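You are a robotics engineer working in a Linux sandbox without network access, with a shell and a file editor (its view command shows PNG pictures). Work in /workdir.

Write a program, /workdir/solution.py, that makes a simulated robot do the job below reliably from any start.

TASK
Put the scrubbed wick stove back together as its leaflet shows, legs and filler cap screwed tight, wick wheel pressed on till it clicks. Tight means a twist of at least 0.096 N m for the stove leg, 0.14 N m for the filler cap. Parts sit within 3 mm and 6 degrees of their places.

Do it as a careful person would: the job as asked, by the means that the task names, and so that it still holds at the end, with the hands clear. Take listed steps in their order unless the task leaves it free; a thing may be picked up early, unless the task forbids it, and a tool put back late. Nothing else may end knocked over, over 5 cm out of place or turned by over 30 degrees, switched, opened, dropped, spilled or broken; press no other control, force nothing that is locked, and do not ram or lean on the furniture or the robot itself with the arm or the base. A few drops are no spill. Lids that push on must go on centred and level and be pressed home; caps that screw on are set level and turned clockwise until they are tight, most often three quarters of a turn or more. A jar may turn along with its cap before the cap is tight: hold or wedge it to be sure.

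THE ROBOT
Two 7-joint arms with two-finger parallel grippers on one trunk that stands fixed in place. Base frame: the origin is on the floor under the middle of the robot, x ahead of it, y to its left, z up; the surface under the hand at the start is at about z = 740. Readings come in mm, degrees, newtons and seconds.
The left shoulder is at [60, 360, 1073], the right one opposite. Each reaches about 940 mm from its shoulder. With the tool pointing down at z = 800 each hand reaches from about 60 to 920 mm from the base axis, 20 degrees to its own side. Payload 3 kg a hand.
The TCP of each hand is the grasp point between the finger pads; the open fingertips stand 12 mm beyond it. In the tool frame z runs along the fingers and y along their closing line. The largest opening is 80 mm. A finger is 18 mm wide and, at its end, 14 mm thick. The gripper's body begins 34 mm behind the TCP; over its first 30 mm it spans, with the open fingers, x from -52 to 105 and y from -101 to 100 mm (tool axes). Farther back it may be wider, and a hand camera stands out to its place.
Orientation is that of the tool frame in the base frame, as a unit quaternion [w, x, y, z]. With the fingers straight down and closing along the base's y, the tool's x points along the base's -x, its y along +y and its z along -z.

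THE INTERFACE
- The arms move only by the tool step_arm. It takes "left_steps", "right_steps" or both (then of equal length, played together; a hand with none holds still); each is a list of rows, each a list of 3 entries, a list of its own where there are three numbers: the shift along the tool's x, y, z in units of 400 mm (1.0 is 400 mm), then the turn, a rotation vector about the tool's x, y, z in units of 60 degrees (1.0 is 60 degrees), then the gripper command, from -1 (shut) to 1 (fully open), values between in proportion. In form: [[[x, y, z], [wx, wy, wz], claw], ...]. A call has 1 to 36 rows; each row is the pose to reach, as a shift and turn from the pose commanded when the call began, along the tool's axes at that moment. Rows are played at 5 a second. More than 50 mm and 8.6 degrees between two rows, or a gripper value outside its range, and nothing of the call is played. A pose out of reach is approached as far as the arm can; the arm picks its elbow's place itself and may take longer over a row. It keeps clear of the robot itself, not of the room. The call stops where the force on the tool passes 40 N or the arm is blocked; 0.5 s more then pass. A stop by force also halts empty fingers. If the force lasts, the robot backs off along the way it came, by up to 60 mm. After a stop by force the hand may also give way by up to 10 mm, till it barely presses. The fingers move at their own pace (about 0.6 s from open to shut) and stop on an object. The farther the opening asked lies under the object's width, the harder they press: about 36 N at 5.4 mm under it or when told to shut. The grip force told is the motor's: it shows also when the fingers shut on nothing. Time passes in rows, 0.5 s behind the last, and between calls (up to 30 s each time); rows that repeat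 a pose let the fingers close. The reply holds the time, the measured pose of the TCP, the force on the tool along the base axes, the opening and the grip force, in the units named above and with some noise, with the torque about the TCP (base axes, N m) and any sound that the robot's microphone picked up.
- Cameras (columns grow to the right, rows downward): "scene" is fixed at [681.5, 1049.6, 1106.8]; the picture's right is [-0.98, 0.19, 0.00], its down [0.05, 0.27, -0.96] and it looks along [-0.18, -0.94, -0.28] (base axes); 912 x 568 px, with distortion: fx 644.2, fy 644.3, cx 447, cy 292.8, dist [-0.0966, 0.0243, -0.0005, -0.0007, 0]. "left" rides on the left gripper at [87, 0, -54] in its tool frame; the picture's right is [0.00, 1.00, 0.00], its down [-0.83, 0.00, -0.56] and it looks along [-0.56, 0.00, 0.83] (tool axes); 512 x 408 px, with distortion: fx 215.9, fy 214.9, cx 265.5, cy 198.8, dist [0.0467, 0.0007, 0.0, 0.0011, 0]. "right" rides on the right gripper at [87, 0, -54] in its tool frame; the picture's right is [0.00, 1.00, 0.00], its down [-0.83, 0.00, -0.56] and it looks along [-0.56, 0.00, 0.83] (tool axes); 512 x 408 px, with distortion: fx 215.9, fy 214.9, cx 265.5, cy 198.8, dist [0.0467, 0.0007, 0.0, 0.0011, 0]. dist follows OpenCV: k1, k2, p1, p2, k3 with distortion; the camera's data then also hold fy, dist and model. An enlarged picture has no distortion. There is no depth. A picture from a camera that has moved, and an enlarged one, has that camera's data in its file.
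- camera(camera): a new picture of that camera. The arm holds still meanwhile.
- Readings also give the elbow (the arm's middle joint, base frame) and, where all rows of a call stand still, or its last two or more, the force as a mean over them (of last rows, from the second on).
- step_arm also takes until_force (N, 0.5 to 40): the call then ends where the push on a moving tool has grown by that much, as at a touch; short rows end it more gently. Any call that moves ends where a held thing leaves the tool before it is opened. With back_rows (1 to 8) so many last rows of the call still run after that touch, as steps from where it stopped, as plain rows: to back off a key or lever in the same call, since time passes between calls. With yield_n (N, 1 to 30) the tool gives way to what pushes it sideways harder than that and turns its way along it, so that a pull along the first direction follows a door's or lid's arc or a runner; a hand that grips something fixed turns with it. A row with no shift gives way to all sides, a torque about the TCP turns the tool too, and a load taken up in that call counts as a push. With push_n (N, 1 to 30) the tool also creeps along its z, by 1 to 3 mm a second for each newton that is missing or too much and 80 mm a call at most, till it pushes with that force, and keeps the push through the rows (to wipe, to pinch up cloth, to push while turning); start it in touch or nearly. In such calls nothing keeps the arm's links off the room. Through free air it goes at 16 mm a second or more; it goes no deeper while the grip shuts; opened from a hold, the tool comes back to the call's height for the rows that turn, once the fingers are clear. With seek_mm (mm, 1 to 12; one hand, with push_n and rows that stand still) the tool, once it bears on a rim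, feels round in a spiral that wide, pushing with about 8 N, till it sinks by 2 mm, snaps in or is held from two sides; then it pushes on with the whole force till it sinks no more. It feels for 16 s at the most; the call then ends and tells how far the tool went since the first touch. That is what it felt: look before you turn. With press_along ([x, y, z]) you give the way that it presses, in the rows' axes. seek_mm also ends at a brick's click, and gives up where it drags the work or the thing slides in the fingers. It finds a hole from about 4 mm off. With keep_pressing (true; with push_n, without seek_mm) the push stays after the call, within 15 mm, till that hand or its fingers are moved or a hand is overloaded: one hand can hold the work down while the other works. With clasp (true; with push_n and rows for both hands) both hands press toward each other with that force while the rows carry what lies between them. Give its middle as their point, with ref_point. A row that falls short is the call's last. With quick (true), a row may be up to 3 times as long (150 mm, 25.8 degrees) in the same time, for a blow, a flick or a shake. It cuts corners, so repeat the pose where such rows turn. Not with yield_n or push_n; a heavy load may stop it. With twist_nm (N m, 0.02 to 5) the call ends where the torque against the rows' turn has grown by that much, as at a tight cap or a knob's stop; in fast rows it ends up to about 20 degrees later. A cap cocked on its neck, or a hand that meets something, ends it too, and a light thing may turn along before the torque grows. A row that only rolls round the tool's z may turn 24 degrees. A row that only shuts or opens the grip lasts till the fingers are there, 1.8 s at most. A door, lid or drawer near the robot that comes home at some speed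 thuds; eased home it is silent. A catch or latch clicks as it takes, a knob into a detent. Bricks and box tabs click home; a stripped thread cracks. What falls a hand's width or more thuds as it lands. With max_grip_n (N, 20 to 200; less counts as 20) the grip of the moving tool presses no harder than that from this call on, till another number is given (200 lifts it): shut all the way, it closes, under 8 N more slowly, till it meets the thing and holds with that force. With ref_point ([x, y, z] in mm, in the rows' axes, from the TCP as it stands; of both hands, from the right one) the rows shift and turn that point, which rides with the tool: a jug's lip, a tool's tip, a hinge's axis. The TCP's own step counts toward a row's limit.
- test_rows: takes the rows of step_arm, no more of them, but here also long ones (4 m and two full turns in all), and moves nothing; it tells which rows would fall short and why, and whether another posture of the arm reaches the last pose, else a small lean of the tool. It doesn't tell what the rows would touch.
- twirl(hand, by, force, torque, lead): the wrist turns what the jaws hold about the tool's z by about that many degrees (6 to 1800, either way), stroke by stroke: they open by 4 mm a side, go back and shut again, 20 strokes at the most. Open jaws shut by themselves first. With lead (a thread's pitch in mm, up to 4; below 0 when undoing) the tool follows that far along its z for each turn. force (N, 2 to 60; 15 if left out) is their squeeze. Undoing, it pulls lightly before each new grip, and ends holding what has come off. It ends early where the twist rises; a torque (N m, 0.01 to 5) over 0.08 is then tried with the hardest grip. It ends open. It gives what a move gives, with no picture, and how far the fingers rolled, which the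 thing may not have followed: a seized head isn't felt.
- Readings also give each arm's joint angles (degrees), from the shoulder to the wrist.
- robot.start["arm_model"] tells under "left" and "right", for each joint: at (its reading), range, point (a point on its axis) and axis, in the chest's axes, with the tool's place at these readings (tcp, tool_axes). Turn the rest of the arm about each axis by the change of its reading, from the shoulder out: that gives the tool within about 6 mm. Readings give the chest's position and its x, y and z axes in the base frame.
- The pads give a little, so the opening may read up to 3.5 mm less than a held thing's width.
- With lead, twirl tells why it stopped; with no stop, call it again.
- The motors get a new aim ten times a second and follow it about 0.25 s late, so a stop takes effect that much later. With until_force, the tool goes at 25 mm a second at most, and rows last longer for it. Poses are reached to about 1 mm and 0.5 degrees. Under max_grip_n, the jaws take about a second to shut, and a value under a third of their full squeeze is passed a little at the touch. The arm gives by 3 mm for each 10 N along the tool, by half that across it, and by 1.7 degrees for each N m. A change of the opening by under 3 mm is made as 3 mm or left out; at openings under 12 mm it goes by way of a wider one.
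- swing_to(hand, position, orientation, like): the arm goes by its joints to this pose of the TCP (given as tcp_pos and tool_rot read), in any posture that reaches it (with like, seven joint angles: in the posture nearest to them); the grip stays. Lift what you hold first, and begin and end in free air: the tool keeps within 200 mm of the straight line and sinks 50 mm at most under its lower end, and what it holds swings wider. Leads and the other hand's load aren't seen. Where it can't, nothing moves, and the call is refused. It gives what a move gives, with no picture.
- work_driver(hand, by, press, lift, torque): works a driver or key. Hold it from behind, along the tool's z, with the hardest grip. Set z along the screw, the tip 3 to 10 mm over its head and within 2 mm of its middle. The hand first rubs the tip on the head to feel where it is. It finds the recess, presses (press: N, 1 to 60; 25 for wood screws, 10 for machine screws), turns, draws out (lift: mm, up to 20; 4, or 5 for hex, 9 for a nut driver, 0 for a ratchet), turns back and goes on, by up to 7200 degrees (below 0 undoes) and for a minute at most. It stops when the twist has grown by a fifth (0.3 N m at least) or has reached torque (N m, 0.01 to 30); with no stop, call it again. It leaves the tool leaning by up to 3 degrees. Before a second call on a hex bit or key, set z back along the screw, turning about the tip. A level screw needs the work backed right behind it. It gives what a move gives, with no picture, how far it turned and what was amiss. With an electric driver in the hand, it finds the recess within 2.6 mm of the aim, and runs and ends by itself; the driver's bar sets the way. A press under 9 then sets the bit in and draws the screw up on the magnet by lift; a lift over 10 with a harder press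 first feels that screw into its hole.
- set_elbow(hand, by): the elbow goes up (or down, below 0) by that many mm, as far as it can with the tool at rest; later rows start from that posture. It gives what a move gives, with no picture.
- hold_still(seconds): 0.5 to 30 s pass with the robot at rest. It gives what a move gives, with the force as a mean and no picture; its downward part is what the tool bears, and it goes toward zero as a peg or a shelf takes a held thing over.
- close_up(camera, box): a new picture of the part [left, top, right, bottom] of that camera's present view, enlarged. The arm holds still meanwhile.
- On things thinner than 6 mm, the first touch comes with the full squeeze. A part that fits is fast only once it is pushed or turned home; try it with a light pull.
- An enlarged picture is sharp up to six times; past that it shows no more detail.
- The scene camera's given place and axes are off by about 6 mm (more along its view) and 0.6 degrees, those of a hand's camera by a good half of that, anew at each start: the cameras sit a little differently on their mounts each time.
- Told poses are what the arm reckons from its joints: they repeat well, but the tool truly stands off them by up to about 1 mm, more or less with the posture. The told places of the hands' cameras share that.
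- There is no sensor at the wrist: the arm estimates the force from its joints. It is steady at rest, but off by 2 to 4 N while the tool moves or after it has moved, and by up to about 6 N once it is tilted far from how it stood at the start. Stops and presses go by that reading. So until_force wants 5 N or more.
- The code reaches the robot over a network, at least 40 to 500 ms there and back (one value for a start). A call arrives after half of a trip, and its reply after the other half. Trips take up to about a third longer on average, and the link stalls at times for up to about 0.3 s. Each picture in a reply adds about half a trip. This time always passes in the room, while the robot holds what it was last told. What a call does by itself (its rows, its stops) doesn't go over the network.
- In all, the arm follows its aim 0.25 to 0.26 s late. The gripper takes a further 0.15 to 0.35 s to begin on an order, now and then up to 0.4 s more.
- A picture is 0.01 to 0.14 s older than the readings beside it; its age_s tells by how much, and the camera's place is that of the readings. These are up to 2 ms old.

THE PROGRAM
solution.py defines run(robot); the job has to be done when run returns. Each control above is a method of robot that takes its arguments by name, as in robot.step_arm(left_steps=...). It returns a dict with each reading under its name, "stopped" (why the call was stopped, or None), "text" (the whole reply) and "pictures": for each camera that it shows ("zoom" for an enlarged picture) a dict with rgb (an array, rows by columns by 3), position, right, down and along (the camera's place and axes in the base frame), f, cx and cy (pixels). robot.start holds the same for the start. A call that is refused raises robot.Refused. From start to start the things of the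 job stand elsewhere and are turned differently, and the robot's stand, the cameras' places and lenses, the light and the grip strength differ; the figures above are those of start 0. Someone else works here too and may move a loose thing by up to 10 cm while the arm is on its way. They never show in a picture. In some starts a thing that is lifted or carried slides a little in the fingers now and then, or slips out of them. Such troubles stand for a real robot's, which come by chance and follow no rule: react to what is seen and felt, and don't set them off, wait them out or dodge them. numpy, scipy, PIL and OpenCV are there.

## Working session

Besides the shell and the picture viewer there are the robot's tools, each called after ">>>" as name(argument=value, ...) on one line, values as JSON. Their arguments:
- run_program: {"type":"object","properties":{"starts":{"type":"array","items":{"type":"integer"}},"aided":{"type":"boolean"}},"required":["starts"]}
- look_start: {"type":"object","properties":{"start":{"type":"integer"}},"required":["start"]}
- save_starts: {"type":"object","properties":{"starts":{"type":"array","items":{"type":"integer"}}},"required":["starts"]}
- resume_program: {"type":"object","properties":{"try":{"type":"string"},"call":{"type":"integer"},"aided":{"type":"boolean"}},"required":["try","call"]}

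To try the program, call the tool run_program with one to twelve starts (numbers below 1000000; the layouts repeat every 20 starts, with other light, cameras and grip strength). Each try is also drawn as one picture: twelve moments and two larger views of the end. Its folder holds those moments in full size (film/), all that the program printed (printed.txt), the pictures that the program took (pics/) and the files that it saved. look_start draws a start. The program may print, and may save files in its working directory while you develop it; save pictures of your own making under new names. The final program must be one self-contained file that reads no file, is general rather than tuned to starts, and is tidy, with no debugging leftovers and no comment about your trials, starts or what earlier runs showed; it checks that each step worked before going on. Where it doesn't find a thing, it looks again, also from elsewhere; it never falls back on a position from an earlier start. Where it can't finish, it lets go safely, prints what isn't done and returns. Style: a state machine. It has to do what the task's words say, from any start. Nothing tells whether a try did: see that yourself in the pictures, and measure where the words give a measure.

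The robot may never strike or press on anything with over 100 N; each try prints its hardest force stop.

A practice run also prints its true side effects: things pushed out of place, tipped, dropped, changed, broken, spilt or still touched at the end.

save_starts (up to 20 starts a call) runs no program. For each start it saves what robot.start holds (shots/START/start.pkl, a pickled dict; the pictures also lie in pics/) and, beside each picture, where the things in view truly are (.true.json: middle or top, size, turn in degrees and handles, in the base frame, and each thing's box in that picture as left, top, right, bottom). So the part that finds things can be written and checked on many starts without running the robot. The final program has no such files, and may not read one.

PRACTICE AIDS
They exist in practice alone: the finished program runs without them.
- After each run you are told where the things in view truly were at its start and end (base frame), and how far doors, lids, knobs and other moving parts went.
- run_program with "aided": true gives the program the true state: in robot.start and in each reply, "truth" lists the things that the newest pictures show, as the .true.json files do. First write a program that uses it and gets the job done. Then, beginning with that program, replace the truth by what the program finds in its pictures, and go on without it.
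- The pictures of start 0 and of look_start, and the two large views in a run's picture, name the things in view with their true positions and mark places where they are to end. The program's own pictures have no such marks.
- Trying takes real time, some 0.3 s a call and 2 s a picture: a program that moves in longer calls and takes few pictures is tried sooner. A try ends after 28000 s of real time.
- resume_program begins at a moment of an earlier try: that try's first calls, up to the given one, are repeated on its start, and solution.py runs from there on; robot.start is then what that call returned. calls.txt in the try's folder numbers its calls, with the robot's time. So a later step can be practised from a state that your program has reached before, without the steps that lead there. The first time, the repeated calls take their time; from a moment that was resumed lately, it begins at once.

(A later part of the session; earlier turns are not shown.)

```bash
cd /workdir; cat src/40_arm.py src/50_plan.py
```

```text
# ------------------------------------------------------------------------------------------ arm


class Trouble(Exception):
    """A step did not go as it should."""


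class Arm:
    """One arm with its gripper and its camera."""

    def __init__(self, robot, side):
        self.robot, self.side = robot, side
        self.sign = 1 if side == "left" else -1
        self.chain = Chain(robot.start, side)
        self.lens = robot.start["pictures"][side]
        along = unit([-0.5616, 0, 0.8274])
        self.told_mount = pose((87, 0, -54))
        self.told_mount[:3, :3] = np.column_stack([EY, np.cross(along, EY), along])
        self.mount, self.white = self.told_mount, np.ones(3, np.float32)
        self.calibrated = False
        self.claw = 1.0
        self.sounds = ""
        self.read(robot.start)

    def read(self, reply):
        w, x, y, z = reply[self.side + "_tool_rot"]
        self.tool = pose(reply[self.side + "_tcp_pos"], Rotation.from_quat([x, y, z, w]).as_rotvec(degrees=True))
        self.opening = reply[self.side + "_gripper_width"]
        self.joints = np.array(reply[self.side + "_joint angles"])
        self.force = np.array(reply[self.side + "_contact_force"])
        self.sounds += " ".join(re.findall("heard:.*", reply["text"]))
        return reply

    def rows(self, poses):
        steps = [inverse(self.tool) @ T for T in poses]
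        return {self.side + "_steps": [[(s[:3, 3] / 400).tolist(), (turn_of(s) / 60).tolist(), self.claw]
                                       for s in steps]}

    def play(self, poses, **options):
        """Runs through poses, one row each; returns whether a touch that was asked for ended it."""
        for first in range(0, len(poses), 36):
            stopped = self.read(self.robot.step_arm(**self.rows(poses[first:first + 36]), **options))["stopped"]
            if stopped and "force" in stopped and "until_force" in options:
                return True
            if stopped:
                raise Trouble(stopped)
        return False

    def unwound(self, T, last_joint):
        """The yaw of a pose, counted on past a half turn as the last joint is."""
        near = heading(T[:3, 3] - self.chain.points[0]) + last_joint * np.sign(self.chain.axes[6, 2])
        return near + wrap(yaw_of(T) - near)

    def route(self, goals, pace=40.0, start=None):
        """Rows through the goals; the hand yaws the way round that its last joint allows."""
        start = self.tool if start is None else start
        joints = self.joints if start is self.tool else self.chain.solve([start])[0][0]
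        keys = [np.hstack([start[:3, 3], swing(-EZ, start[:3, 2]), self.unwound(start, joints[6])])]
        for T, joints in zip(goals, self.chain.solve(goals)[0]):
            yaw = keys[-1][6] + wrap(yaw_of(T) - keys[-1][6])
            if abs(yaw - keys[-1][6]) > 10:
                yaw = self.unwound(T, joints[6])
            keys.append(np.hstack([T[:3, 3], swing(-EZ, T[:3, 2]), yaw]))
        rows = []
        for a, b in zip(keys, keys[1:]):
            count = int(max(np.linalg.norm((b - a)[:3]) / pace, np.linalg.norm((b - a)[3:]) / 7)) + 1
            rows += [pose(k[:3], k[3:6]) @ hand_pose((0, 0, 0), k[6]) for k in np.linspace(a, b, count + 1)[1:]]
        return rows

    def can_follow(self, goals):
        rows = self.route(goals)
        stride = len(rows) // 35 + 1
        return "fall short" not in self.robot.test_rows(**self.rows(rows[::-stride][::-1]))["text"]

    def drawn_in(self, goal):
        """The goal, shifted level toward the shoulder as far as it takes to reach it."""
        inward = unit((self.chain.points[0] - goal[:3, 3]) * (1, 1, 0))
        goals = [pose(inward * shift) @ goal for shift in range(0, 300, 20)]
        return goals[np.argmax(self.chain.solve(goals)[1] < 1)]

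    def go(self, *goals, pace=40.0):
        self.play(self.route(goals, pace) + [goals[-1]])
        miss = inverse(goals[-1]) @ self.tool
        if np.linalg.norm(miss[:3, 3]) > 8 or np.linalg.norm(turn_of(miss)) > 4:
            raise Trouble(f"the {self.side} arm fell short")

    def feel(self, goal, force, pace=5.0):
        """Goes slowly to the goal; returns whether something pushed back with that force first."""
        return self.play(self.route([goal], pace) + [goal], until_force=force)

    def creep(self, goal):
        """Goes slowly to a goal with nothing in the way."""
        if self.feel(goal, 12, 5.0 if lean_of(goal) < 35 else 2.5):
            raise Trouble(f"the {self.side} hand met something")

    def seek(self, reach, force):
        """Presses straight down and feels round for a way in."""
        self.read(self.robot.step_arm(**self.rows([self.tool] * 3), push_n=force, seek_mm=reach,
                                      press_along=(-self.tool[2, :3]).tolist()))

    def lift_elbow(self):
        """Raises the elbow, which swings out little by little as the arm follows rows."""
        postures = np.vstack([self.joints, self.chain.solve([self.tool])[0]])
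        now, easy = self.chain.forward(postures)[1][:, 3]
        if np.linalg.norm(easy - now) > 40 and easy[2] > now[2]:
            self.read(self.robot.set_elbow(hand=self.side, by=float(easy[2] - now[2] + 5)))

    def unwind(self):
        """Goes by the joints into the easiest posture; the tool needs free air for it."""
        easy = self.chain.solve([self.tool])[0][0]
        if abs(easy - self.joints).max() > 25:
            x, y, z, w = Rotation.from_matrix(self.tool[:3, :3]).as_quat()
            self.read(self.robot.swing_to(hand=self.side, position=self.tool[:3, 3].tolist(),
                                          orientation=[w, x, y, z], like=easy.tolist()))

    def twirl(self, angle, torque, pitch):
        """Turns what the jaws hold along a thread; returns whether the twist rose to the torque."""
        reply = self.robot.twirl(hand=self.side, by=angle, force=15, torque=torque, lead=pitch * np.sign(angle))
        self.read(reply)
        self.aim_jaws(self.opening)
        return "torque asked" in (reply["stopped"] or "")

    def aim_jaws(self, opening):
        """Sets the opening that the next rows ask for."""
        self.claw = float(np.clip(opening / 40 - 1, -1, 1))

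    def set_jaws(self, opening):
        self.aim_jaws(opening)
        self.play([self.tool] * 4)

    def aimed(self, point, distance, yaw, pitch):
        """The tool pose that puts the point in the middle of the picture."""
        T = hand_pose((0, 0, 0), yaw, pitch)
        return placed(T, point - apply(T @ self.mount, EZ * distance))

    def shoot(self, box):
        height, width = self.lens["rgb"].shape[:2]
        box = np.clip(np.round(box), 0, (width, height, width, height)).astype(int).tolist()
        picture = self.robot.close_up(camera=self.side, box=box)["pictures"]["zoom"]
        axes = np.column_stack([picture["right"], picture["down"], picture["along"]])
        tool = self.tool.copy()
        tool[:3, :3] = Rotation.from_matrix(axes @ self.told_mount[:3, :3].T).as_matrix()
        return View(picture, tool, self.mount, self.opening, self.white)

    def overview(self):
        """The widest picture that the fingers stay out of."""
        f, cx, cy = self.lens["f"], self.lens["cx"], self.lens["cy"]
        return self.shoot((cx - 0.78 * f, cy - 0.92 * f, cx + 0.78 * f, cy + 0.32 * f))

    def look(self, points, margin):
        """An enlarged picture that holds the points and margin mm around them."""
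        q = apply(inverse(self.tool @ self.mount), np.atleast_2d(points))
        flat = q[:, :2] / np.maximum(q[:, 2:], 10)
        flat *= 1 + self.lens["dist"][0] * (flat ** 2).sum(1, keepdims=True)
        pixels = self.lens["f"] * flat + (self.lens["cx"], self.lens["cy"])
        border = margin * self.lens["f"] / np.maximum(q[:, 2:], 10)
        size = np.array(self.lens["rgb"].shape[1::-1])
        low, high = np.clip((pixels - border).min(0), 0, size), np.clip((pixels + border).max(0), 0, size)
        half = size * max(((high - low) / size).max(), 1 / 6) / 2
        middle = np.clip((low + high) / 2, half, size - half)
        return self.shoot(np.concatenate([middle - half, middle + half]))


# ------------------------------------------------------------------------------------- planning


def box_points(boxes, step):
    """Points on the faces of boxes that are given by opposite corners."""
    points = []
    for low, high in boxes:
        axes = [np.linspace(a, b, int((b - a) / step) + 2) for a, b in zip(low, high)]
        grid = np.stack(np.meshgrid(*axes), -1).reshape(-1, 3)
        points.append(grid[((grid == low) | (grid == high)).any(1)])
    return np.vstack(points)


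def finger_points(opening):
    return box_points(finger_boxes(opening), 3.5)


HAND_BODY = box_points([
    ((-23, -101, -45), (23, 101, -34)), ((-31, -102, -150), (31, 102, -45)),        # the gripper's housing
    ((-52, -16, -78), (-28, 16, -43)), ((-44, -44, -200), (44, 44, -107)),          # its plug; the wrist
    ((67, -13, -82), (106, 13, -49)), ((31, -8, -100), (70, 8, -70))], 9)           # the camera and its stalk
HAND_SWEEP = np.vstack([circle(0, 0, -34, radius, 24) for radius in (50, 106)])      # the housing as it rolls
FOREARM_BALL = np.vstack([[(0, 0, -40)], circle(0, 0, -28, 28, 8), circle(0, 0, 0, 40, 8)])
WRIST_OFFSET = 75       # the forearm's shell stands out this far along the axis of the sixth joint
MARGINS = np.array([1, 3, 6, 10, 20])
BARRED = 1000.0         # the cost of what can't be done
DETOUR = 9.0            # the cost of setting a part down on the mat to take it anew
EASY_REACH = 660        # parts are set down no farther ahead, where there is room
STEEPEST = 62           # the most that a hand may lean
PITCHES = range(-150, 151, 15)      # between the fingers and the axis of a part
UPRIGHT_PITCHES = range(-60, 61, 15)
ENDWISE_SLANTS = [(0, 0), (-15, 0), (15, 0), (-30, 0), (30, 0), *product((-10, 0, 10), (-6, 6))]    # turn and shift
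AWKWARD = 18            # the cost of a plan above which other ways are weighed
GRASP_ROOM = 10         # by how much the jaws are wider than the part when they come down


@dataclass
class Plan:
    """How a part gets from where it is to where it is set down."""
    cost: float
    arm: Arm
    grasp: np.ndarray           # the tool's pose at the pick
    held: np.ndarray            # the part's pose in the tool frame
    width: float                # of the part between the pads
    origin: np.ndarray          # the part's pose where it is taken
    target: np.ndarray          # and where it is let go
    homeward: bool              # whether that is its place on the stove

    @property
    def release(self):
        return self.target @ inverse(self.held)

    def resembles(self, other):
        return self.arm is other.arm and all(np.allclose(a[:3, :3], b[:3, :3], atol=0.2) for a, b in (
            (self.grasp, other.grasp), (self.release, other.release)))


class Site:
    """Rates poses of a hand that deals with one thing among all the others."""

    def __init__(self, bench, thing=None):
        self.bench, self.thing = bench, thing
        self.relief = bench.room.with_things(bench.others(thing))
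        self.layers = self.relief.widened(*MARGINS)

    def crowding(self, poses, opening):
        """The cost of coming straight down to each pose, which grows as things get near."""
        fingers = self.layers.gaps(finger_points(opening), poses) < 0.8
        body = self.layers.gaps(HAND_BODY, poses) < 1 + MARGINS / 2
        return fingers @ (BARRED, 4, 1.5, 0.5, 0) + body @ (0, BARRED, 3, 1, 0.5)

    def strain(self, arm, poses):
        """The cost of each pose to an arm: of joints near their ends, and of its forearm near things."""
        joints, short = arm.chain.solve(poses)
        spare = abs(joints[..., None] - arm.chain.range).min(2)
        _, points, axes = arm.chain.forward(joints)
        forearm = np.linspace(points[:, 3], points[:, 4], 7)
        skin = np.concatenate([forearm, forearm + WRIST_OFFSET * axes[:, 5]])[..., None, :] + FOREARM_BALL
        low = (skin[..., 2] - self.layers.under(skin)[..., -1]).min((0, 2)) < MARGINS[-1]
        return (BARRED * ((short > 1) | low) + 5 * np.exp(-spare / 14).sum(1) + abs(joints[:, [2, 4]]).sum(1) / 70
                + (lean_of(poses) / 34) ** 3)

    def cost(self, arm, poses, opening):
        poses = np.asarray(poses)
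        cost = BARRED * (lean_of(poses) > STEEPEST)
        for rate in (lambda some: self.crowding(some, opening), lambda some: self.strain(arm, some)):
            if (cost < BARRED).any():
                cost[cost < BARRED] += rate(poses[cost < BARRED])
        return cost

    def grasps(self, pitches, endwise):
        """Cost, tool pose, pose in the hand and width for all ways to take hold of the thing."""
        kind, T = self.thing.kind, self.thing.pose
        own = self.bench.ground.with_things([self.thing]).widened(0, 3)
        if not kind.period:
            T = pose(T[:3, 3], EZ * heading(T[:3, 2])) @ pose(turn=EY * self.thing.tilt)
        ways = [(kind.grip, T @ spin(angle), T @ spin(0 if kind.period else angle)) for angle in kind.grip.angles]
        if endwise and kind.shape.height < 60:
            across = T @ pose(kind.shape.middle, -90 * EY)
            slants = ENDWISE_SLANTS if kind.shape.height > 4 * kind.shape.radius else ENDWISE_SLANTS[:1]
            ways += [(Grip(kind.shape.height, (-4, 4), (-5,)), across @ spin(angle + slant) @ pose(EX * shift), T)
                     for angle in (-90, 90) for slant, shift in slants]
        found = []
        for grip, frame, part in ways:
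            fingers, line = finger_points(grip.width + GRASP_ROOM), np.outer(np.arange(*grip.band, 0.5), EZ)
            for pitch, tip, offset in product(pitches, grip.tips, {grip.offset, -grip.offset}):
                along, aslant = polar(1, pitch)
                grasp = frame @ hand_pose((0, offset, tip + max(12 * along, -7 * along) + 9 * abs(aslant)), 0, pitch)
                if lean_of(grasp) > STEEPEST or abs(grasp[2, 1]) > 0.2:
                    continue
                gap = min(self.layers.gaps(fingers, [grasp])[0, 0], own.gaps(fingers, [grasp])[0, 0])
                grasp = raised(grasp, max(1.5 - gap, 0))
                x, _, z = apply(inverse(grasp) @ frame, line).T
                contact = 0.5 * ((abs(x) < 7.8) & (abs(z - 2.5) < 8.3)).sum()
                if contact >= 4 and own.gaps(HAND_BODY, [grasp])[0, 1] > 2:
                    cost = 18 / min(contact, 9) + 20 * abs(grasp[2, 1]) + min(abs(pitch), 30) / 20
                    cost += self.crowding([grasp], grip.width + GRASP_ROOM)[0]
                    found.append((cost, grasp, inverse(grasp) @ part, grip.width))
        return [entry for entry in found if entry[0] < BARRED]

    def picks(self, arms, pitches, endwise):
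        """The grasps that an arm can reach, each with its cost and that arm; the first arm is preferred."""
        grasps = self.grasps(pitches, endwise)
        poses = np.array([entry[1] for entry in grasps])
        picks = [(cost + strain + 2 * rank, arm, *grasp) for rank, arm in enumerate(arms if grasps else [])
                 for (cost, *grasp), strain in zip(grasps, self.strain(arm, poses)) if strain < BARRED]
        return sorted(picks, key=lambda pick: pick[0])

    def plans(self, arms, targets, pitches, homeward):
        """The ways to bring the thing to one of the targets."""
        plans, known, targets = [], {}, np.array(targets)
        for cost, arm, grasp, held, width in self.picks(arms, pitches, not homeward) if len(targets) else []:
            cost += 0 if homeward else DETOUR
            if cost > min([BARRED] + [plan.cost + 2 for plan in plans]):
                break
            releases, key = targets @ inverse(held), (arm, *np.round(held * (20, 20, 20, 1)).flat)
            if key not in known:
                known[key] = self.cost(arm, releases, width)
            costs = cost + known[key] + abs(wrap(yaw_of(releases) - yaw_of(grasp))) / 200
            plans += [Plan(costs[k], arm, grasp, held, width, grasp @ held, targets[k], homeward)
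                      for k in np.argsort(costs)[:2] if costs[k] < BARRED]
        return plans

    def rests(self, tilts, count=3, away_from=None):
        """Poses, at so many free spots of the mat, in which the thing can be set down."""
        shape = self.thing.shape
        reach = shape.radius + (shape.height / 2 if any(tilts) else 0)
        free = ndimage.distance_transform_edt(abs(self.relief.heights - self.bench.level) < 1)
        spots = grid_over(*self.bench.mat, 10)
        room = np.minimum(Relief(self.relief.corner, free).under(spots) - reach, 60)
        merit = room - np.linalg.norm(spots[:, :2] - self.thing.middle[:2], axis=1) / 15 - BARRED * (room < 5)
        merit -= np.maximum(spots[:, 0] - EASY_REACH, 0) / 2
        if away_from:
            merit -= BARRED * (np.linalg.norm(spots[:, :2] - away_from.middle[:2], axis=1) < 150 + reach)
        poses = []
        for _ in range(count):
            if merit.max() < -BARRED / 2:
                break
            spot = spots[merit.argmax()]
            merit -= BARRED * (np.linalg.norm(spots - spot, axis=1) < 100)
            for yaw, tilt, roll in product(range(0, 360, 20), tilts, (0, 180) if any(tilts) else (0,)):
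                T = pose(spot, EZ * yaw) @ pose(turn=EY * tilt) @ pose(-shape.middle, EZ * roll)
                poses.append(raised(T, self.bench.level + 0.5 - apply(T, shape.hull)[:, 2].min()))
        return poses

    def uprighting(self, arms):
        """The ways to set the thing down so that it comes to stand."""
        return (self.plans(arms, self.rests([0]), PITCHES, False)
                or self.plans(arms, self.rests([self.thing.kind.steady]), PITCHES, False))

    def laying(self, arms, homes):
        """The ways to lay the thing down so that it can then be brought home or stood up."""
        if self.thing.tilt > 120:
            return self.plans(arms, self.rests([90, 105]), PITCHES, False)
        rests, ahead, outlook = self.rests([90], 6), copy(self), []
        for T in rests[::2]:
            ahead.thing = Thing(self.thing.kind, T)
            onward = ahead.plans(arms, homes, UPRIGHT_PITCHES, True) if homes else ahead.uprighting(arms)
            outlook += 2 * [min([BARRED] + [plan.cost for plan in onward])]
        limit = min([BARRED] + [cost + 4 for cost in outlook])
        return self.plans(arms, [T for T, cost in zip(rests, outlook) if cost < limit], PITCHES, False)

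    def obstacle(self, arms):
        """A loose thing in the way of the grasp that the fewest of them bar; None if there is none."""
        others = self.bench.others(self.thing)
        loose = [other for other in others if other.kind.grip and not other.seated
                 and np.linalg.norm(other.middle - self.thing.middle) < 150 + other.shape.radius]
        picks = Site(self.bench.holding(set(others) - set(loose)), self.thing).picks(arms, PITCHES, True)
        if not picks or not loose:
            return None
        bars = np.array([[site.crowding([grasp], width + GRASP_ROOM)[0] >= BARRED for *_, grasp, _, width in picks]
                         for other in loose for site in [Site(self.bench.holding([other]))]])
        best = np.argmin([pick[0] for pick in picks] + 5 * bars.sum(0) + BARRED * ~bars.any(0))
        return loose[bars[:, best].argmax()] if bars.any() else None

    def rise(self, points, poses, margin=20):
        """By how much the poses must be raised for the points to clear everything within margin."""
        return -self.layers.gaps(points, poses)[:, list(MARGINS).index(margin)].min()

    def viewpoints(self, arm, floor):
        """Tool poses above floor for two looks at the thing from different sides."""
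        shape, T = self.thing.shape, self.thing.pose
        nearest = max(170, 2.6 * shape.radius, 1.6 * shape.height)
        poses = []
        for yaw, pitch in product(range(-180, 180, 20), (-5, 12)):
            for distance in np.arange(nearest, 700, 20):
                view = arm.aimed(self.thing.middle, distance, yaw, pitch)
                if view[2, 3] > floor and self.rise(HAND_SWEEP, [view]) < -60:
                    poses.append(view)
                    break
        poses = np.array(poses)
        eyes = (poses @ arm.mount)[:, :3, 3]
        points = apply(T, shape.points[::3])
        hidden = np.array([screened(points, eye, self.bench.others(self.thing)).mean() for eye in eyes])
        cost = self.cost(arm, poses, 80) + 8 * hidden + np.linalg.norm(eyes - self.thing.middle, axis=1) / 100
        first = np.argmin(cost + abs(wrap(yaw_of(poses) - yaw_of(arm.tool))) / 100)
        apart = np.array([angle_between(eye - self.thing.middle, eyes[first] - self.thing.middle) for eye in eyes])
        return poses[first], poses[np.argmin(cost + abs(apart - 42) / 6)]
```

```bash
cd /workdir; cat src/60_job.py
```

```text
# -------------------------------------------------------------------------------- state machine


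class State(Enum):
    CALIBRATE = auto()
    SURVEY = auto()
    CHOOSE = auto()
    LOCATE = auto()
    PLAN = auto()
    PICK = auto()
    CARRY = auto()
    SEAT = auto()
    FASTEN = auto()
    RELEASE = auto()
    VERIFY = auto()
    RECOVER = auto()
    FINISH = auto()
    DONE = auto()


FIRST_LOOKS = [(540, 30), (460, -120), (460, 200), (640, 0)]                    # in the base frame
CALIBRATION_VIEWS = [(0, 30, 310), (-70, 5, 280), (-110, 0, 200), (0, -15, 290), (60, 0, 200), (50, 15, 270)]
SURVEY_STATIONS = [(-80, 70), (-60, 240), (-80, 410), (-50, 530), (60, 380), (60, 190), (60, 10)]  # from the tank
SURVEY_SHIFTS = [(0, 0), (-35, -70), (45, -40), (-20, 30)]
PARKING_HEIGHT = 1280
CEILING = 1170          # at which the hand and its load clear everything but the wall
FLOOR = 185             # above the mat, where the hand clears even a part that it doesn't know of
SEEN = 0.5              # the share of its edges that must show for a part to be where it is thought
MOST_TROUBLES = 12      # mishaps and detours for one part


class Assembly:
    """The state machine: each state is a method that returns the next one."""

    def __init__(self, robot):
        self.robot = robot
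        self.arms = [Arm(robot, "left"), Arm(robot, "right")]
        self.todo = [replace(step, spots=list(step.spots)) for step in LEAFLET]
        self.tank = self.bench = self.site = self.thing = self.move = None
        self.blocked = None         # the part that another is being moved away from
        self.views = []
        self.holding = False
        self.surveys = self.troubles = self.attempts = 0

    def run(self, state=State.CALIBRATE):
        while state is not State.DONE:
            try:
                state = getattr(self, state.name.lower())()
            except (Trouble, self.robot.Refused) as trouble:
                print(f"{state.name.lower()}: {trouble}")
                self.troubles += 1
                state = State.RECOVER if self.troubles < MOST_TROUBLES + 3 else State.FINISH

    @property
    def step(self):
        return self.todo[0]

    # ----- moving about

    def park(self, arm):
        middle = 0 if self.tank is None else self.tank[1, 3]
        goal = hand_pose((450, middle + arm.sign * 420, PARKING_HEIGHT))
        if np.linalg.norm(goal - arm.tool) > 10:
            self.travel(arm, goal)
            arm.unwind()

    def use(self, arm):
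        """Makes an arm the working one; the other gets out of its way."""
        self.park(self.arms[arm is self.arms[0]])
        self.arm = arm

    def way(self, arm, start, goal, load=np.zeros((0, 3))):
        """The two poses, over start and over goal, between which the hand and its load cross the bench."""
        level = TABLE_HEIGHT + 320
        if self.site:
            points = np.vstack([HAND_BODY[::4], finger_points(80)[::8], load[::len(load) // 300 + 1]])
            rows = [placed(T, (*T[:2, 3], 0)) for T in [start] + arm.route([goal], start=start)]
            lowest = min(apply(T, points)[:, 2].min() for T in rows)
            level = np.clip(self.site.rise(points, rows) + 25, self.bench.level + FLOOR - 15 - lowest, CEILING)
        return [raised(T, max(level - T[2, 3], 0)) for T in (start, goal)]

    def travel(self, arm, goal, load=np.zeros((0, 3))):
        """Up, across, and slowly down."""
        up, over = self.way(arm, arm.tool, goal, load)
        arm.go(up, over, pace=30.0 if len(load) else 40.0)
        arm.lift_elbow()
        if over[2, 3] > goal[2, 3] + 0.5:
            arm.creep(goal)

    def inspect(self, margin):
        """Two close views of the thing from different sides."""
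        views, hull = [], apply(self.thing.pose, self.thing.shape.hull)
        for goal in self.site.viewpoints(self.arm, self.bench.level + FLOOR):
            self.travel(self.arm, goal)
            views.append(self.arm.look(hull, margin))
        return views

    def places(self, step):
        """The places of a step that are still free."""
        return [self.bench.tank.pose @ pose((*spot, step.height), EZ * step.yaw) for spot in step.spots]

    def nearest_place(self, T):
        return min(enumerate(self.places(self.step)), key=lambda entry: np.linalg.norm((entry[1] - T)[:2, 3]))

    def cut_off(self, thing):
        """Whether the stove will have grown into the way of both arms by the time that a part is due."""
        earlier = list(takewhile(lambda step: step.kind is not thing.kind, self.todo))
        kinds = [step.kind for step in earlier]
        future = [other for other in self.bench.things if other.seated or other.kind not in kinds]
        future += [Thing(step.kind, T) for step in earlier for T in self.places(step)]
        picks = Site(self.bench.holding(future), thing).picks(self.arms, UPRIGHT_PITCHES, endwise=False)
        return not picks or picks[0][0] > AWKWARD + 1

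    # ----- states

    def calibrate(self):
        """Finds the tank, and by it how each camera sits on its hand."""
        for arm in self.arms:
            self.use(arm)
            if arm.calibrated:
                continue
            centre = self.first_look() if self.tank is None else apply(self.tank, EZ * TANK_TOP)
            views, poses = [], []
            for yaw, pitch, distance in CALIBRATION_VIEWS:
                goals = [arm.aimed(centre, distance, k * yaw * arm.sign, k * pitch) for k in (1, 0.8, 0.6, 0.4, 0)]
                arm.go(next((goal for goal, short in zip(goals, arm.chain.solve(goals)[1])
                             if short < 1 and arm.can_follow([goal])), goals[-1]))
                views.append(arm.look(centre + EZ * 10, 105))
                starts = poses[-1:] or [pose(centre - EZ * TANK_TOP, EZ * turn) for turn in range(0, 60, 8)]
                T, _ = max((slide(views[-1], TANK.shape, T, 24) for T in starts), key=lambda hit: hit[1])
                poses.append(fit(views[-1:], TANK.shape, T, (5, 5, 6, 0.4, 0.4, 4), 3))
                centre = apply(poses[-1], EZ * TANK_TOP)
            mount, tank = calibrate_mount(views, poses)
            if support(views, TANK.shape, tank) < 0.8:
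                self.tank = None
                raise Trouble("the views of the tank don't agree")
            arm.mount, arm.calibrated, self.tank = mount, True, tank
        return State.SURVEY

    def first_look(self):
        for x, y in FIRST_LOOKS:
            self.travel(self.arm, self.arm.drawn_in(hand_pose((x, y, 1200), 0, 12)))
            centre = rough_tank(self.arm.overview(), TABLE_HEIGHT + MAT_THICKNESS + TANK_TOP)
            if centre is not None:
                return centre
        raise Trouble("the tank is not to be seen")

    def survey(self):
        """Finds every loose thing; where some are missing or in doubt, it adds views from elsewhere."""
        views = []
        for _ in range(2):
            views += self.overviews(SURVEY_SHIFTS[self.surveys % len(SURVEY_SHIFTS)])
            self.surveys += 1
            bench = self.bench = self.bench or Bench(self.tank, views)
            bench.things = [thing for thing in bench.things if thing.seated]
            bench.track_stove(views, [], 110)
            certain = True
            for kind, count in STOCK.items():
                count -= sum(thing.kind is kind for thing in bench.things)
                spots = bench.spots(np.clip(kind.shape.radius / 6, 2.5, 4.5))
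                found = search(views, kind, bench, bench.things, spots, count)[:count] if count else []
                bench.things += [thing for thing in found if thing.likeness > 0.35]
                certain &= kind is SOCKET or sum(thing.likeness > 0.56 for thing in found) == count
            self.site = Site(bench)
            if certain:
                break
        return State.CHOOSE

    def overviews(self, shift):
        views = []
        for arm in sorted(self.arms, key=lambda arm: arm is not self.arm):
            self.use(arm)
            arm.aim_jaws(80)
            own = []
            for x, y in np.add(SURVEY_STATIONS, shift):
                level = hand_pose((0, 0, 0), 0, 8)
                eye = self.tank[:3, 3] + (x, np.maximum(arm.sign * y, -480), 400)
                self.travel(arm, arm.drawn_in(placed(level, eye - (level @ arm.mount)[:3, 3])))
                own.append(arm.overview())
            arm.white = white_of(own)
            for view in own:
                view.white = arm.white
            views += own
        return views

    def choose(self):
        """Takes the next part; those that lie go first, as a leaning hand needs room on the stove.

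        Before the tall legs go on, parts that they would cut off are fetched nearer.
        """
        if not self.todo:
            return State.FINISH
        loose = [thing for thing in self.bench.things if thing.kind is self.step.kind and not thing.seated]
        if self.step.kind is LEG and len(self.step.spots) == len(STUDS):
            later = [thing for thing in self.bench.things if thing.kind in [step.kind for step in self.todo[1:]]]
            loose = [thing for thing in later if thing.tries < 2 and self.cut_off(thing)] or loose
        if not loose:
            raise Trouble(f"no {self.step.kind.name} is to be seen")
        self.thing = min(loose, key=lambda thing: (thing.tries, thing.likeness < 0.56, thing.tilt < 45, thing.middle[1]))
        self.thing.tries += 1
        self.use(self.arms[int(self.thing.middle[1] < self.bench.tank.pose[1, 3] - 30)])
        return State.LOCATE

    def locate(self):
        """Measures where the part is now."""
        thing, others = self.thing, self.bench.others(self.thing)
        self.site = Site(self.bench, thing)
        self.arm.aim_jaws(80)
        self.views = self.inspect(25)
        masks = [view.unclaimed(thing.kind.tint, others) for view in self.views]
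        found = [settle(self.views, masks, thing.kind, thing.pose, others)]
        if found[0].likeness < SURE or thing.tilt > 5:
            spots = grid_over(thing.middle - 24, thing.middle + 24, 2)
            found += search(self.views, thing.kind, self.bench, others, spots, 1)
        best = max(found, key=lambda seen: seen.likeness)
        if best.likeness < 0.4:
            raise Trouble(f"the {thing.kind.name} is not where it was")
        thing.pose, thing.likeness = best.pose, best.likeness
        thing.pose = self.bench.grounded(self.views, thing)
        return State.PLAN

    def plan(self):
        """Chooses arm, grasp and target: the part's place or, failing that, a rest for a better grasp."""
        step, thing, site = self.step, self.thing, self.site
        arms = sorted(self.arms, key=lambda arm: arm is not self.arm)
        blocked, self.blocked = self.blocked, None
        if self.troubles >= MOST_TROUBLES:
            return State.FINISH
        if thing.kind is not step.kind:
            rests = site.rests([90 * (thing.tilt > 45)], away_from=blocked) if blocked or self.cut_off(thing) else []
            self.move = self.first_in_reach(site.plans(arms, rests, PITCHES, False))
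            return State.PICK if self.move else State.CHOOSE
        fellows = [other for other in self.bench.others(thing) if other.kind is thing.kind and not other.seated]
        spared = sum(other.tilt > 45 for other in fellows) if thing.tilt < 45 else 0
        homes = [raised(T @ spin(yaw), step.proud) for T in self.places(step)[:max(len(step.spots) - spared, 1)]
                 for yaw in range(0, 360, step.kind.period or 10)]
        self.move = self.first_in_reach(site.plans(arms, homes, [0] if step.torque else UPRIGHT_PITCHES, True))
        if not self.move or self.move.cost > AWKWARD:
            if any(other.tries < min(thing.tries, 2) for other in fellows):
                return State.CHOOSE
            self.move = self.first_in_reach(site.uprighting(arms) + [self.move] * bool(self.move))
        if not self.move and thing.tilt > 45:
            self.move = self.first_in_reach(site.laying(arms, [] if step.torque else homes))
        if not self.move or (lean_of(self.move.grasp) > thing.tilt + 35 and self.troubles < 4):
            if obstacle := site.obstacle(arms):
                self.thing, self.blocked = obstacle, thing
                self.troubles += 1
                return State.LOCATE
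        if not self.move:
            raise Trouble(f"no way to take the {thing.kind.name}")
        return State.PICK

    def first_in_reach(self, plans):
        """The cheapest plan whose whole way the arm can follow."""
        plans = sorted(plans, key=lambda plan: plan.cost)
        for _ in range(14):
            if not plans:
                break
            plan = plans[0]
            self.use(plan.arm)
            there = self.way(plan.arm, plan.arm.tool, plan.grasp)
            onward = self.way(plan.arm, plan.grasp, plan.release, apply(plan.held, self.thing.shape.hull))
            if plan.arm.can_follow([*there, plan.grasp, *onward, plan.release]):
                return plan
            plans = [other for other in plans if not other.resembles(plan)]
        return None

    def pick(self):
        """Has a last look from just above the part, takes it and lifts it."""
        self.use(self.move.arm)
        arm, thing, move = self.arm, self.thing, self.move
        shape, others = thing.shape, self.bench.others(thing)
        hull = apply(thing.pose, shape.hull)
        arm.aim_jaws(move.width + GRASP_ROOM)
        self.travel(arm, raised(move.grasp, hull[:, 2].max() + 28 - move.grasp[2, 3]))
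        view = arm.look(hull, 8)
        seen = fit([view], shape, thing.pose, (1.5, 1.5, 0, 0, 0, 0), 2.5, pose(thing.middle), others)
        if support([view], shape, seen, others, 0.8) < SEEN - 0.1:
            raise Trouble(f"the {thing.kind.name} has moved")
        grasp = seen @ inverse(thing.pose) @ move.grasp
        thing.pose = seen
        arm.creep(placed(grasp, (*grasp[:2, 3], arm.tool[2, 3] - 8)))
        arm.creep(grasp)
        arm.creep(grasp)
        arm.set_jaws(0)
        if not -4 < arm.opening - move.width < 3:
            raise Trouble(f"the jaws shut to {arm.opening:.1f} mm on the {thing.kind.name}")
        move.held = placed(inverse(arm.tool) @ grasp @ move.held, apply(inverse(arm.tool) @ grasp, move.held[:3, 3]))
        move.held[1, 3] = (inverse(grasp) @ seen)[1, 3]
        if self.in_place():
            if self.step.clicks:
                move.target, arm.sounds = seen, ""
                return State.FASTEN
            if self.step.torque:
                self.unscrew()
        if arm.feel(raised(arm.tool, 25), 18):
            raise Trouble(f"the {thing.kind.name} is stuck")
        self.holding, self.attempts = True, 0
        return State.CARRY

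    def in_place(self):
        """Whether the part is on or about one of its places."""
        return np.linalg.norm((self.nearest_place(self.thing.pose)[1] - self.thing.pose)[:3, 3]) < 12

    def unscrew(self):
        for _ in range(3):
            self.arm.twirl(-1440, 2 * self.step.torque, self.step.pitch)
            if self.arm.opening < self.move.width + 3:
                self.arm.set_jaws(0)
                return
        raise Trouble(f"the {self.thing.kind.name} does not come off")

    def load(self):
        return apply(self.move.held, self.thing.shape.surface[::7])

    def hover(self, margin, gap):
        """The tool pose at which the part hangs a gap above all that is within margin of its target."""
        return raised(self.move.release, gap + max(self.site.rise(self.load(), [self.move.release], margin), 0))

    def carry(self):
        """Brings the part over its target."""
        self.travel(self.arm, self.hover(20, 14), self.load())
        if not self.sight(25) and self.move.homeward:
            raise Trouble("the stove is not where it was")
        return State.SEAT

    def sight(self, reach=0):
        """Measures in one picture how the part sits in the hand and, if it shows, where the stove is."""
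        arm, thing, move = self.arm, self.thing, self.move
        shape, tank = thing.shape, self.bench.tank
        around = apply(move.target, circle(0, 0, 10, 45, 8))
        view = arm.look(np.vstack([apply(arm.tool @ move.held, shape.hull), around]), 6)
        held = measure_in_hand(view, thing.kind, move.held, move.grasp)
        if held is None:
            raise Trouble(f"the {thing.kind.name} does not show in the hand")
        move.held, thing.pose = held, view.tool @ held
        before = tank.pose
        shown = move.homeward and self.bench.track_stove([view], [thing], reach)
        if shown:
            move.target = tank.pose @ inverse(before) @ move.target
        if np.linalg.norm(tank.pose - before) > 3:
            self.site = Site(self.bench, thing)
        return shown

    def seat(self):
        """Lowers the part by feel; where it lands on a rim, the hand feels round for the way in."""
        arm, move = self.arm, self.move
        self.attempts += 1
        arm.creep(placed(move.release, (*move.release[:2, 3], self.hover(20, 14)[2, 3])))
        arm.creep(self.hover(6, 4))
        self.sight()
        arm.creep(self.hover(6, 3))
        fastened = self.move.homeward and (self.step.torque or self.step.clicks)
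        arm.sounds = ""
        arm.feel(raised(move.release, -self.step.proud if fastened else 0), 7, pace=2.5)
        if self.move.homeward and self.height_left() > 2.5:
            arm.seek(4, 8)
        if self.height_left() < 2.5 or not self.move.homeward:
            return State.FASTEN if fastened else State.RELEASE
        if self.attempts >= 3:
            raise Trouble(f"the {self.thing.kind.name} does not go into its place")
        arm.go(raised(arm.tool, self.hover(20, 14)[2, 3] - arm.tool[2, 3]), pace=8)
        return State.CARRY

    def height_left(self):
        return (self.arm.tool @ self.move.held - self.move.target)[2, 3]

    def fasten(self):
        """Presses the part on till it clicks, or screws it on till it is tight."""
        arm, step = self.arm, self.step
        self.holding = False
        if step.torque:
            if not any(arm.twirl(1440, step.torque, step.pitch) for _ in range(3)):
                raise Trouble(f"the {step.kind.name} does not get tight")
            return State.RELEASE
        if not arm.sounds:
            arm.feel(raised(arm.tool, -20), 30, pace=1.0)
        self.let_go()
        if not arm.sounds:
            top = apply(self.nearest_place(self.move.target)[1], EZ * step.kind.shape.height)
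            arm.creep(raised(arm.tool, 30))
            arm.aim_jaws(0)
            arm.go(hand_pose(top + EZ * 30, yaw_of(arm.tool)), pace=10)
            arm.feel(raised(arm.tool, -35), 34, pace=1.5)
        if not arm.sounds:
            raise Trouble(f"the {step.kind.name} did not click")
        return State.RELEASE

    def let_go(self):
        """Opens the jaws as far as there is room."""
        openings = self.move.width + np.array([12, 8, 5])
        self.arm.set_jaws(next((opening for opening in openings
                                if self.site.rise(finger_points(opening), [self.arm.tool], 1) < 0), openings[-1]))
        self.holding = False

    def release(self):
        """Lets go of the part and lifts the hand off."""
        self.thing.pose = self.move.target
        if self.holding:
            self.let_go()
        self.arm.creep(raised(self.arm.tool, 30))
        if self.move.homeward:
            return State.VERIFY
        self.troubles += 1
        return State.LOCATE

    def verify(self):
        """Looks whether the part sits in its place; one that is off is taken again."""
        thing, step, others = self.thing, self.step, self.bench.others(self.thing)
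        shape, period = thing.shape, thing.kind.period
        thing.pose = self.nearest_place(thing.pose)[1]
        self.views = self.inspect(40)
        self.bench.track_stove(self.views, [thing], 25)
        for view in self.views:
            self.bench.anchor(view, [thing])
        index, place = self.nearest_place(thing.pose)
        options = []
        for lift, lean, trust in ((0, 0, 1), (0, 3, 0.88), (5, 3, 0.88), (10, 3, 0.88)):
            T = fit(self.views, shape, raised(place, lift), (3, 3, 3, lean, lean, 3 * bool(period)), 3, screens=others)
            options.append((trust * support(self.views, shape, T, others, 0.8), T))
        share, thing.pose = max(options, key=lambda option: option[0])
        if share < SEEN and not (step.torque or step.clicks):
            raise Trouble(f"the {thing.kind.name} does not show in its place")
        off = inverse(place) @ thing.pose
        gap = max(np.linalg.norm(off[:2, 3]), off[2, 3])
        angle = max(thing.tilt, abs(heading(off[:3, 0])) * bool(period))
        if share >= SEEN and not step.clicks and (gap > min(2.2 + 0.3 * thing.tries, 3) or angle > 5):
            print(f"the {thing.kind.name} is {gap:.1f} mm and {angle:.0f} degrees off")
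            thing.tries += 1
            self.troubles += 1
            return State.PLAN
        thing.pose = place @ pose(off[:3, 3] * (0.5, 0.5, 0) * (share >= SEEN))
        thing.seated, self.troubles = True, 0
        self.site = Site(self.bench)
        del step.spots[index]
        if not step.spots:
            del self.todo[0]
        return State.CHOOSE

    def recover(self):
        """Gets the hand clear; a part that it still holds goes back to where it was, or straight down."""
        arm, move = self.arm, self.move
        if self.holding and arm.opening > max(move.width - 4, 0.4 * move.width):
            if move.target is not move.origin:
                move.target, move.homeward = move.origin, False
                return State.CARRY
            arm.feel(raised(arm.tool, TABLE_HEIGHT - apply(arm.tool, self.load())[:, 2].min()), 7, pace=2.5)
        self.holding = False
        arm.set_jaws(arm.opening + 6)
        if arm.tool[2, 3] < TABLE_HEIGHT + 300:
            arm.feel(raised(arm.tool, 60), 25)
        if self.troubles >= MOST_TROUBLES:
            return State.FINISH
        return State.SURVEY if all(arm.calibrated for arm in self.arms) else State.CALIBRATE

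    def finish(self):
        """Tells what is left undone and takes both hands away."""
        for step in self.todo:
            print(f"not done: {len(step.spots)} x {step.kind.name}")
        for arm in sorted(self.arms, key=lambda arm: arm is not self.arm):
            with suppress(Trouble, self.robot.Refused):
                self.park(arm)
        return State.DONE


def run(robot):
    Assembly(robot).run()
```

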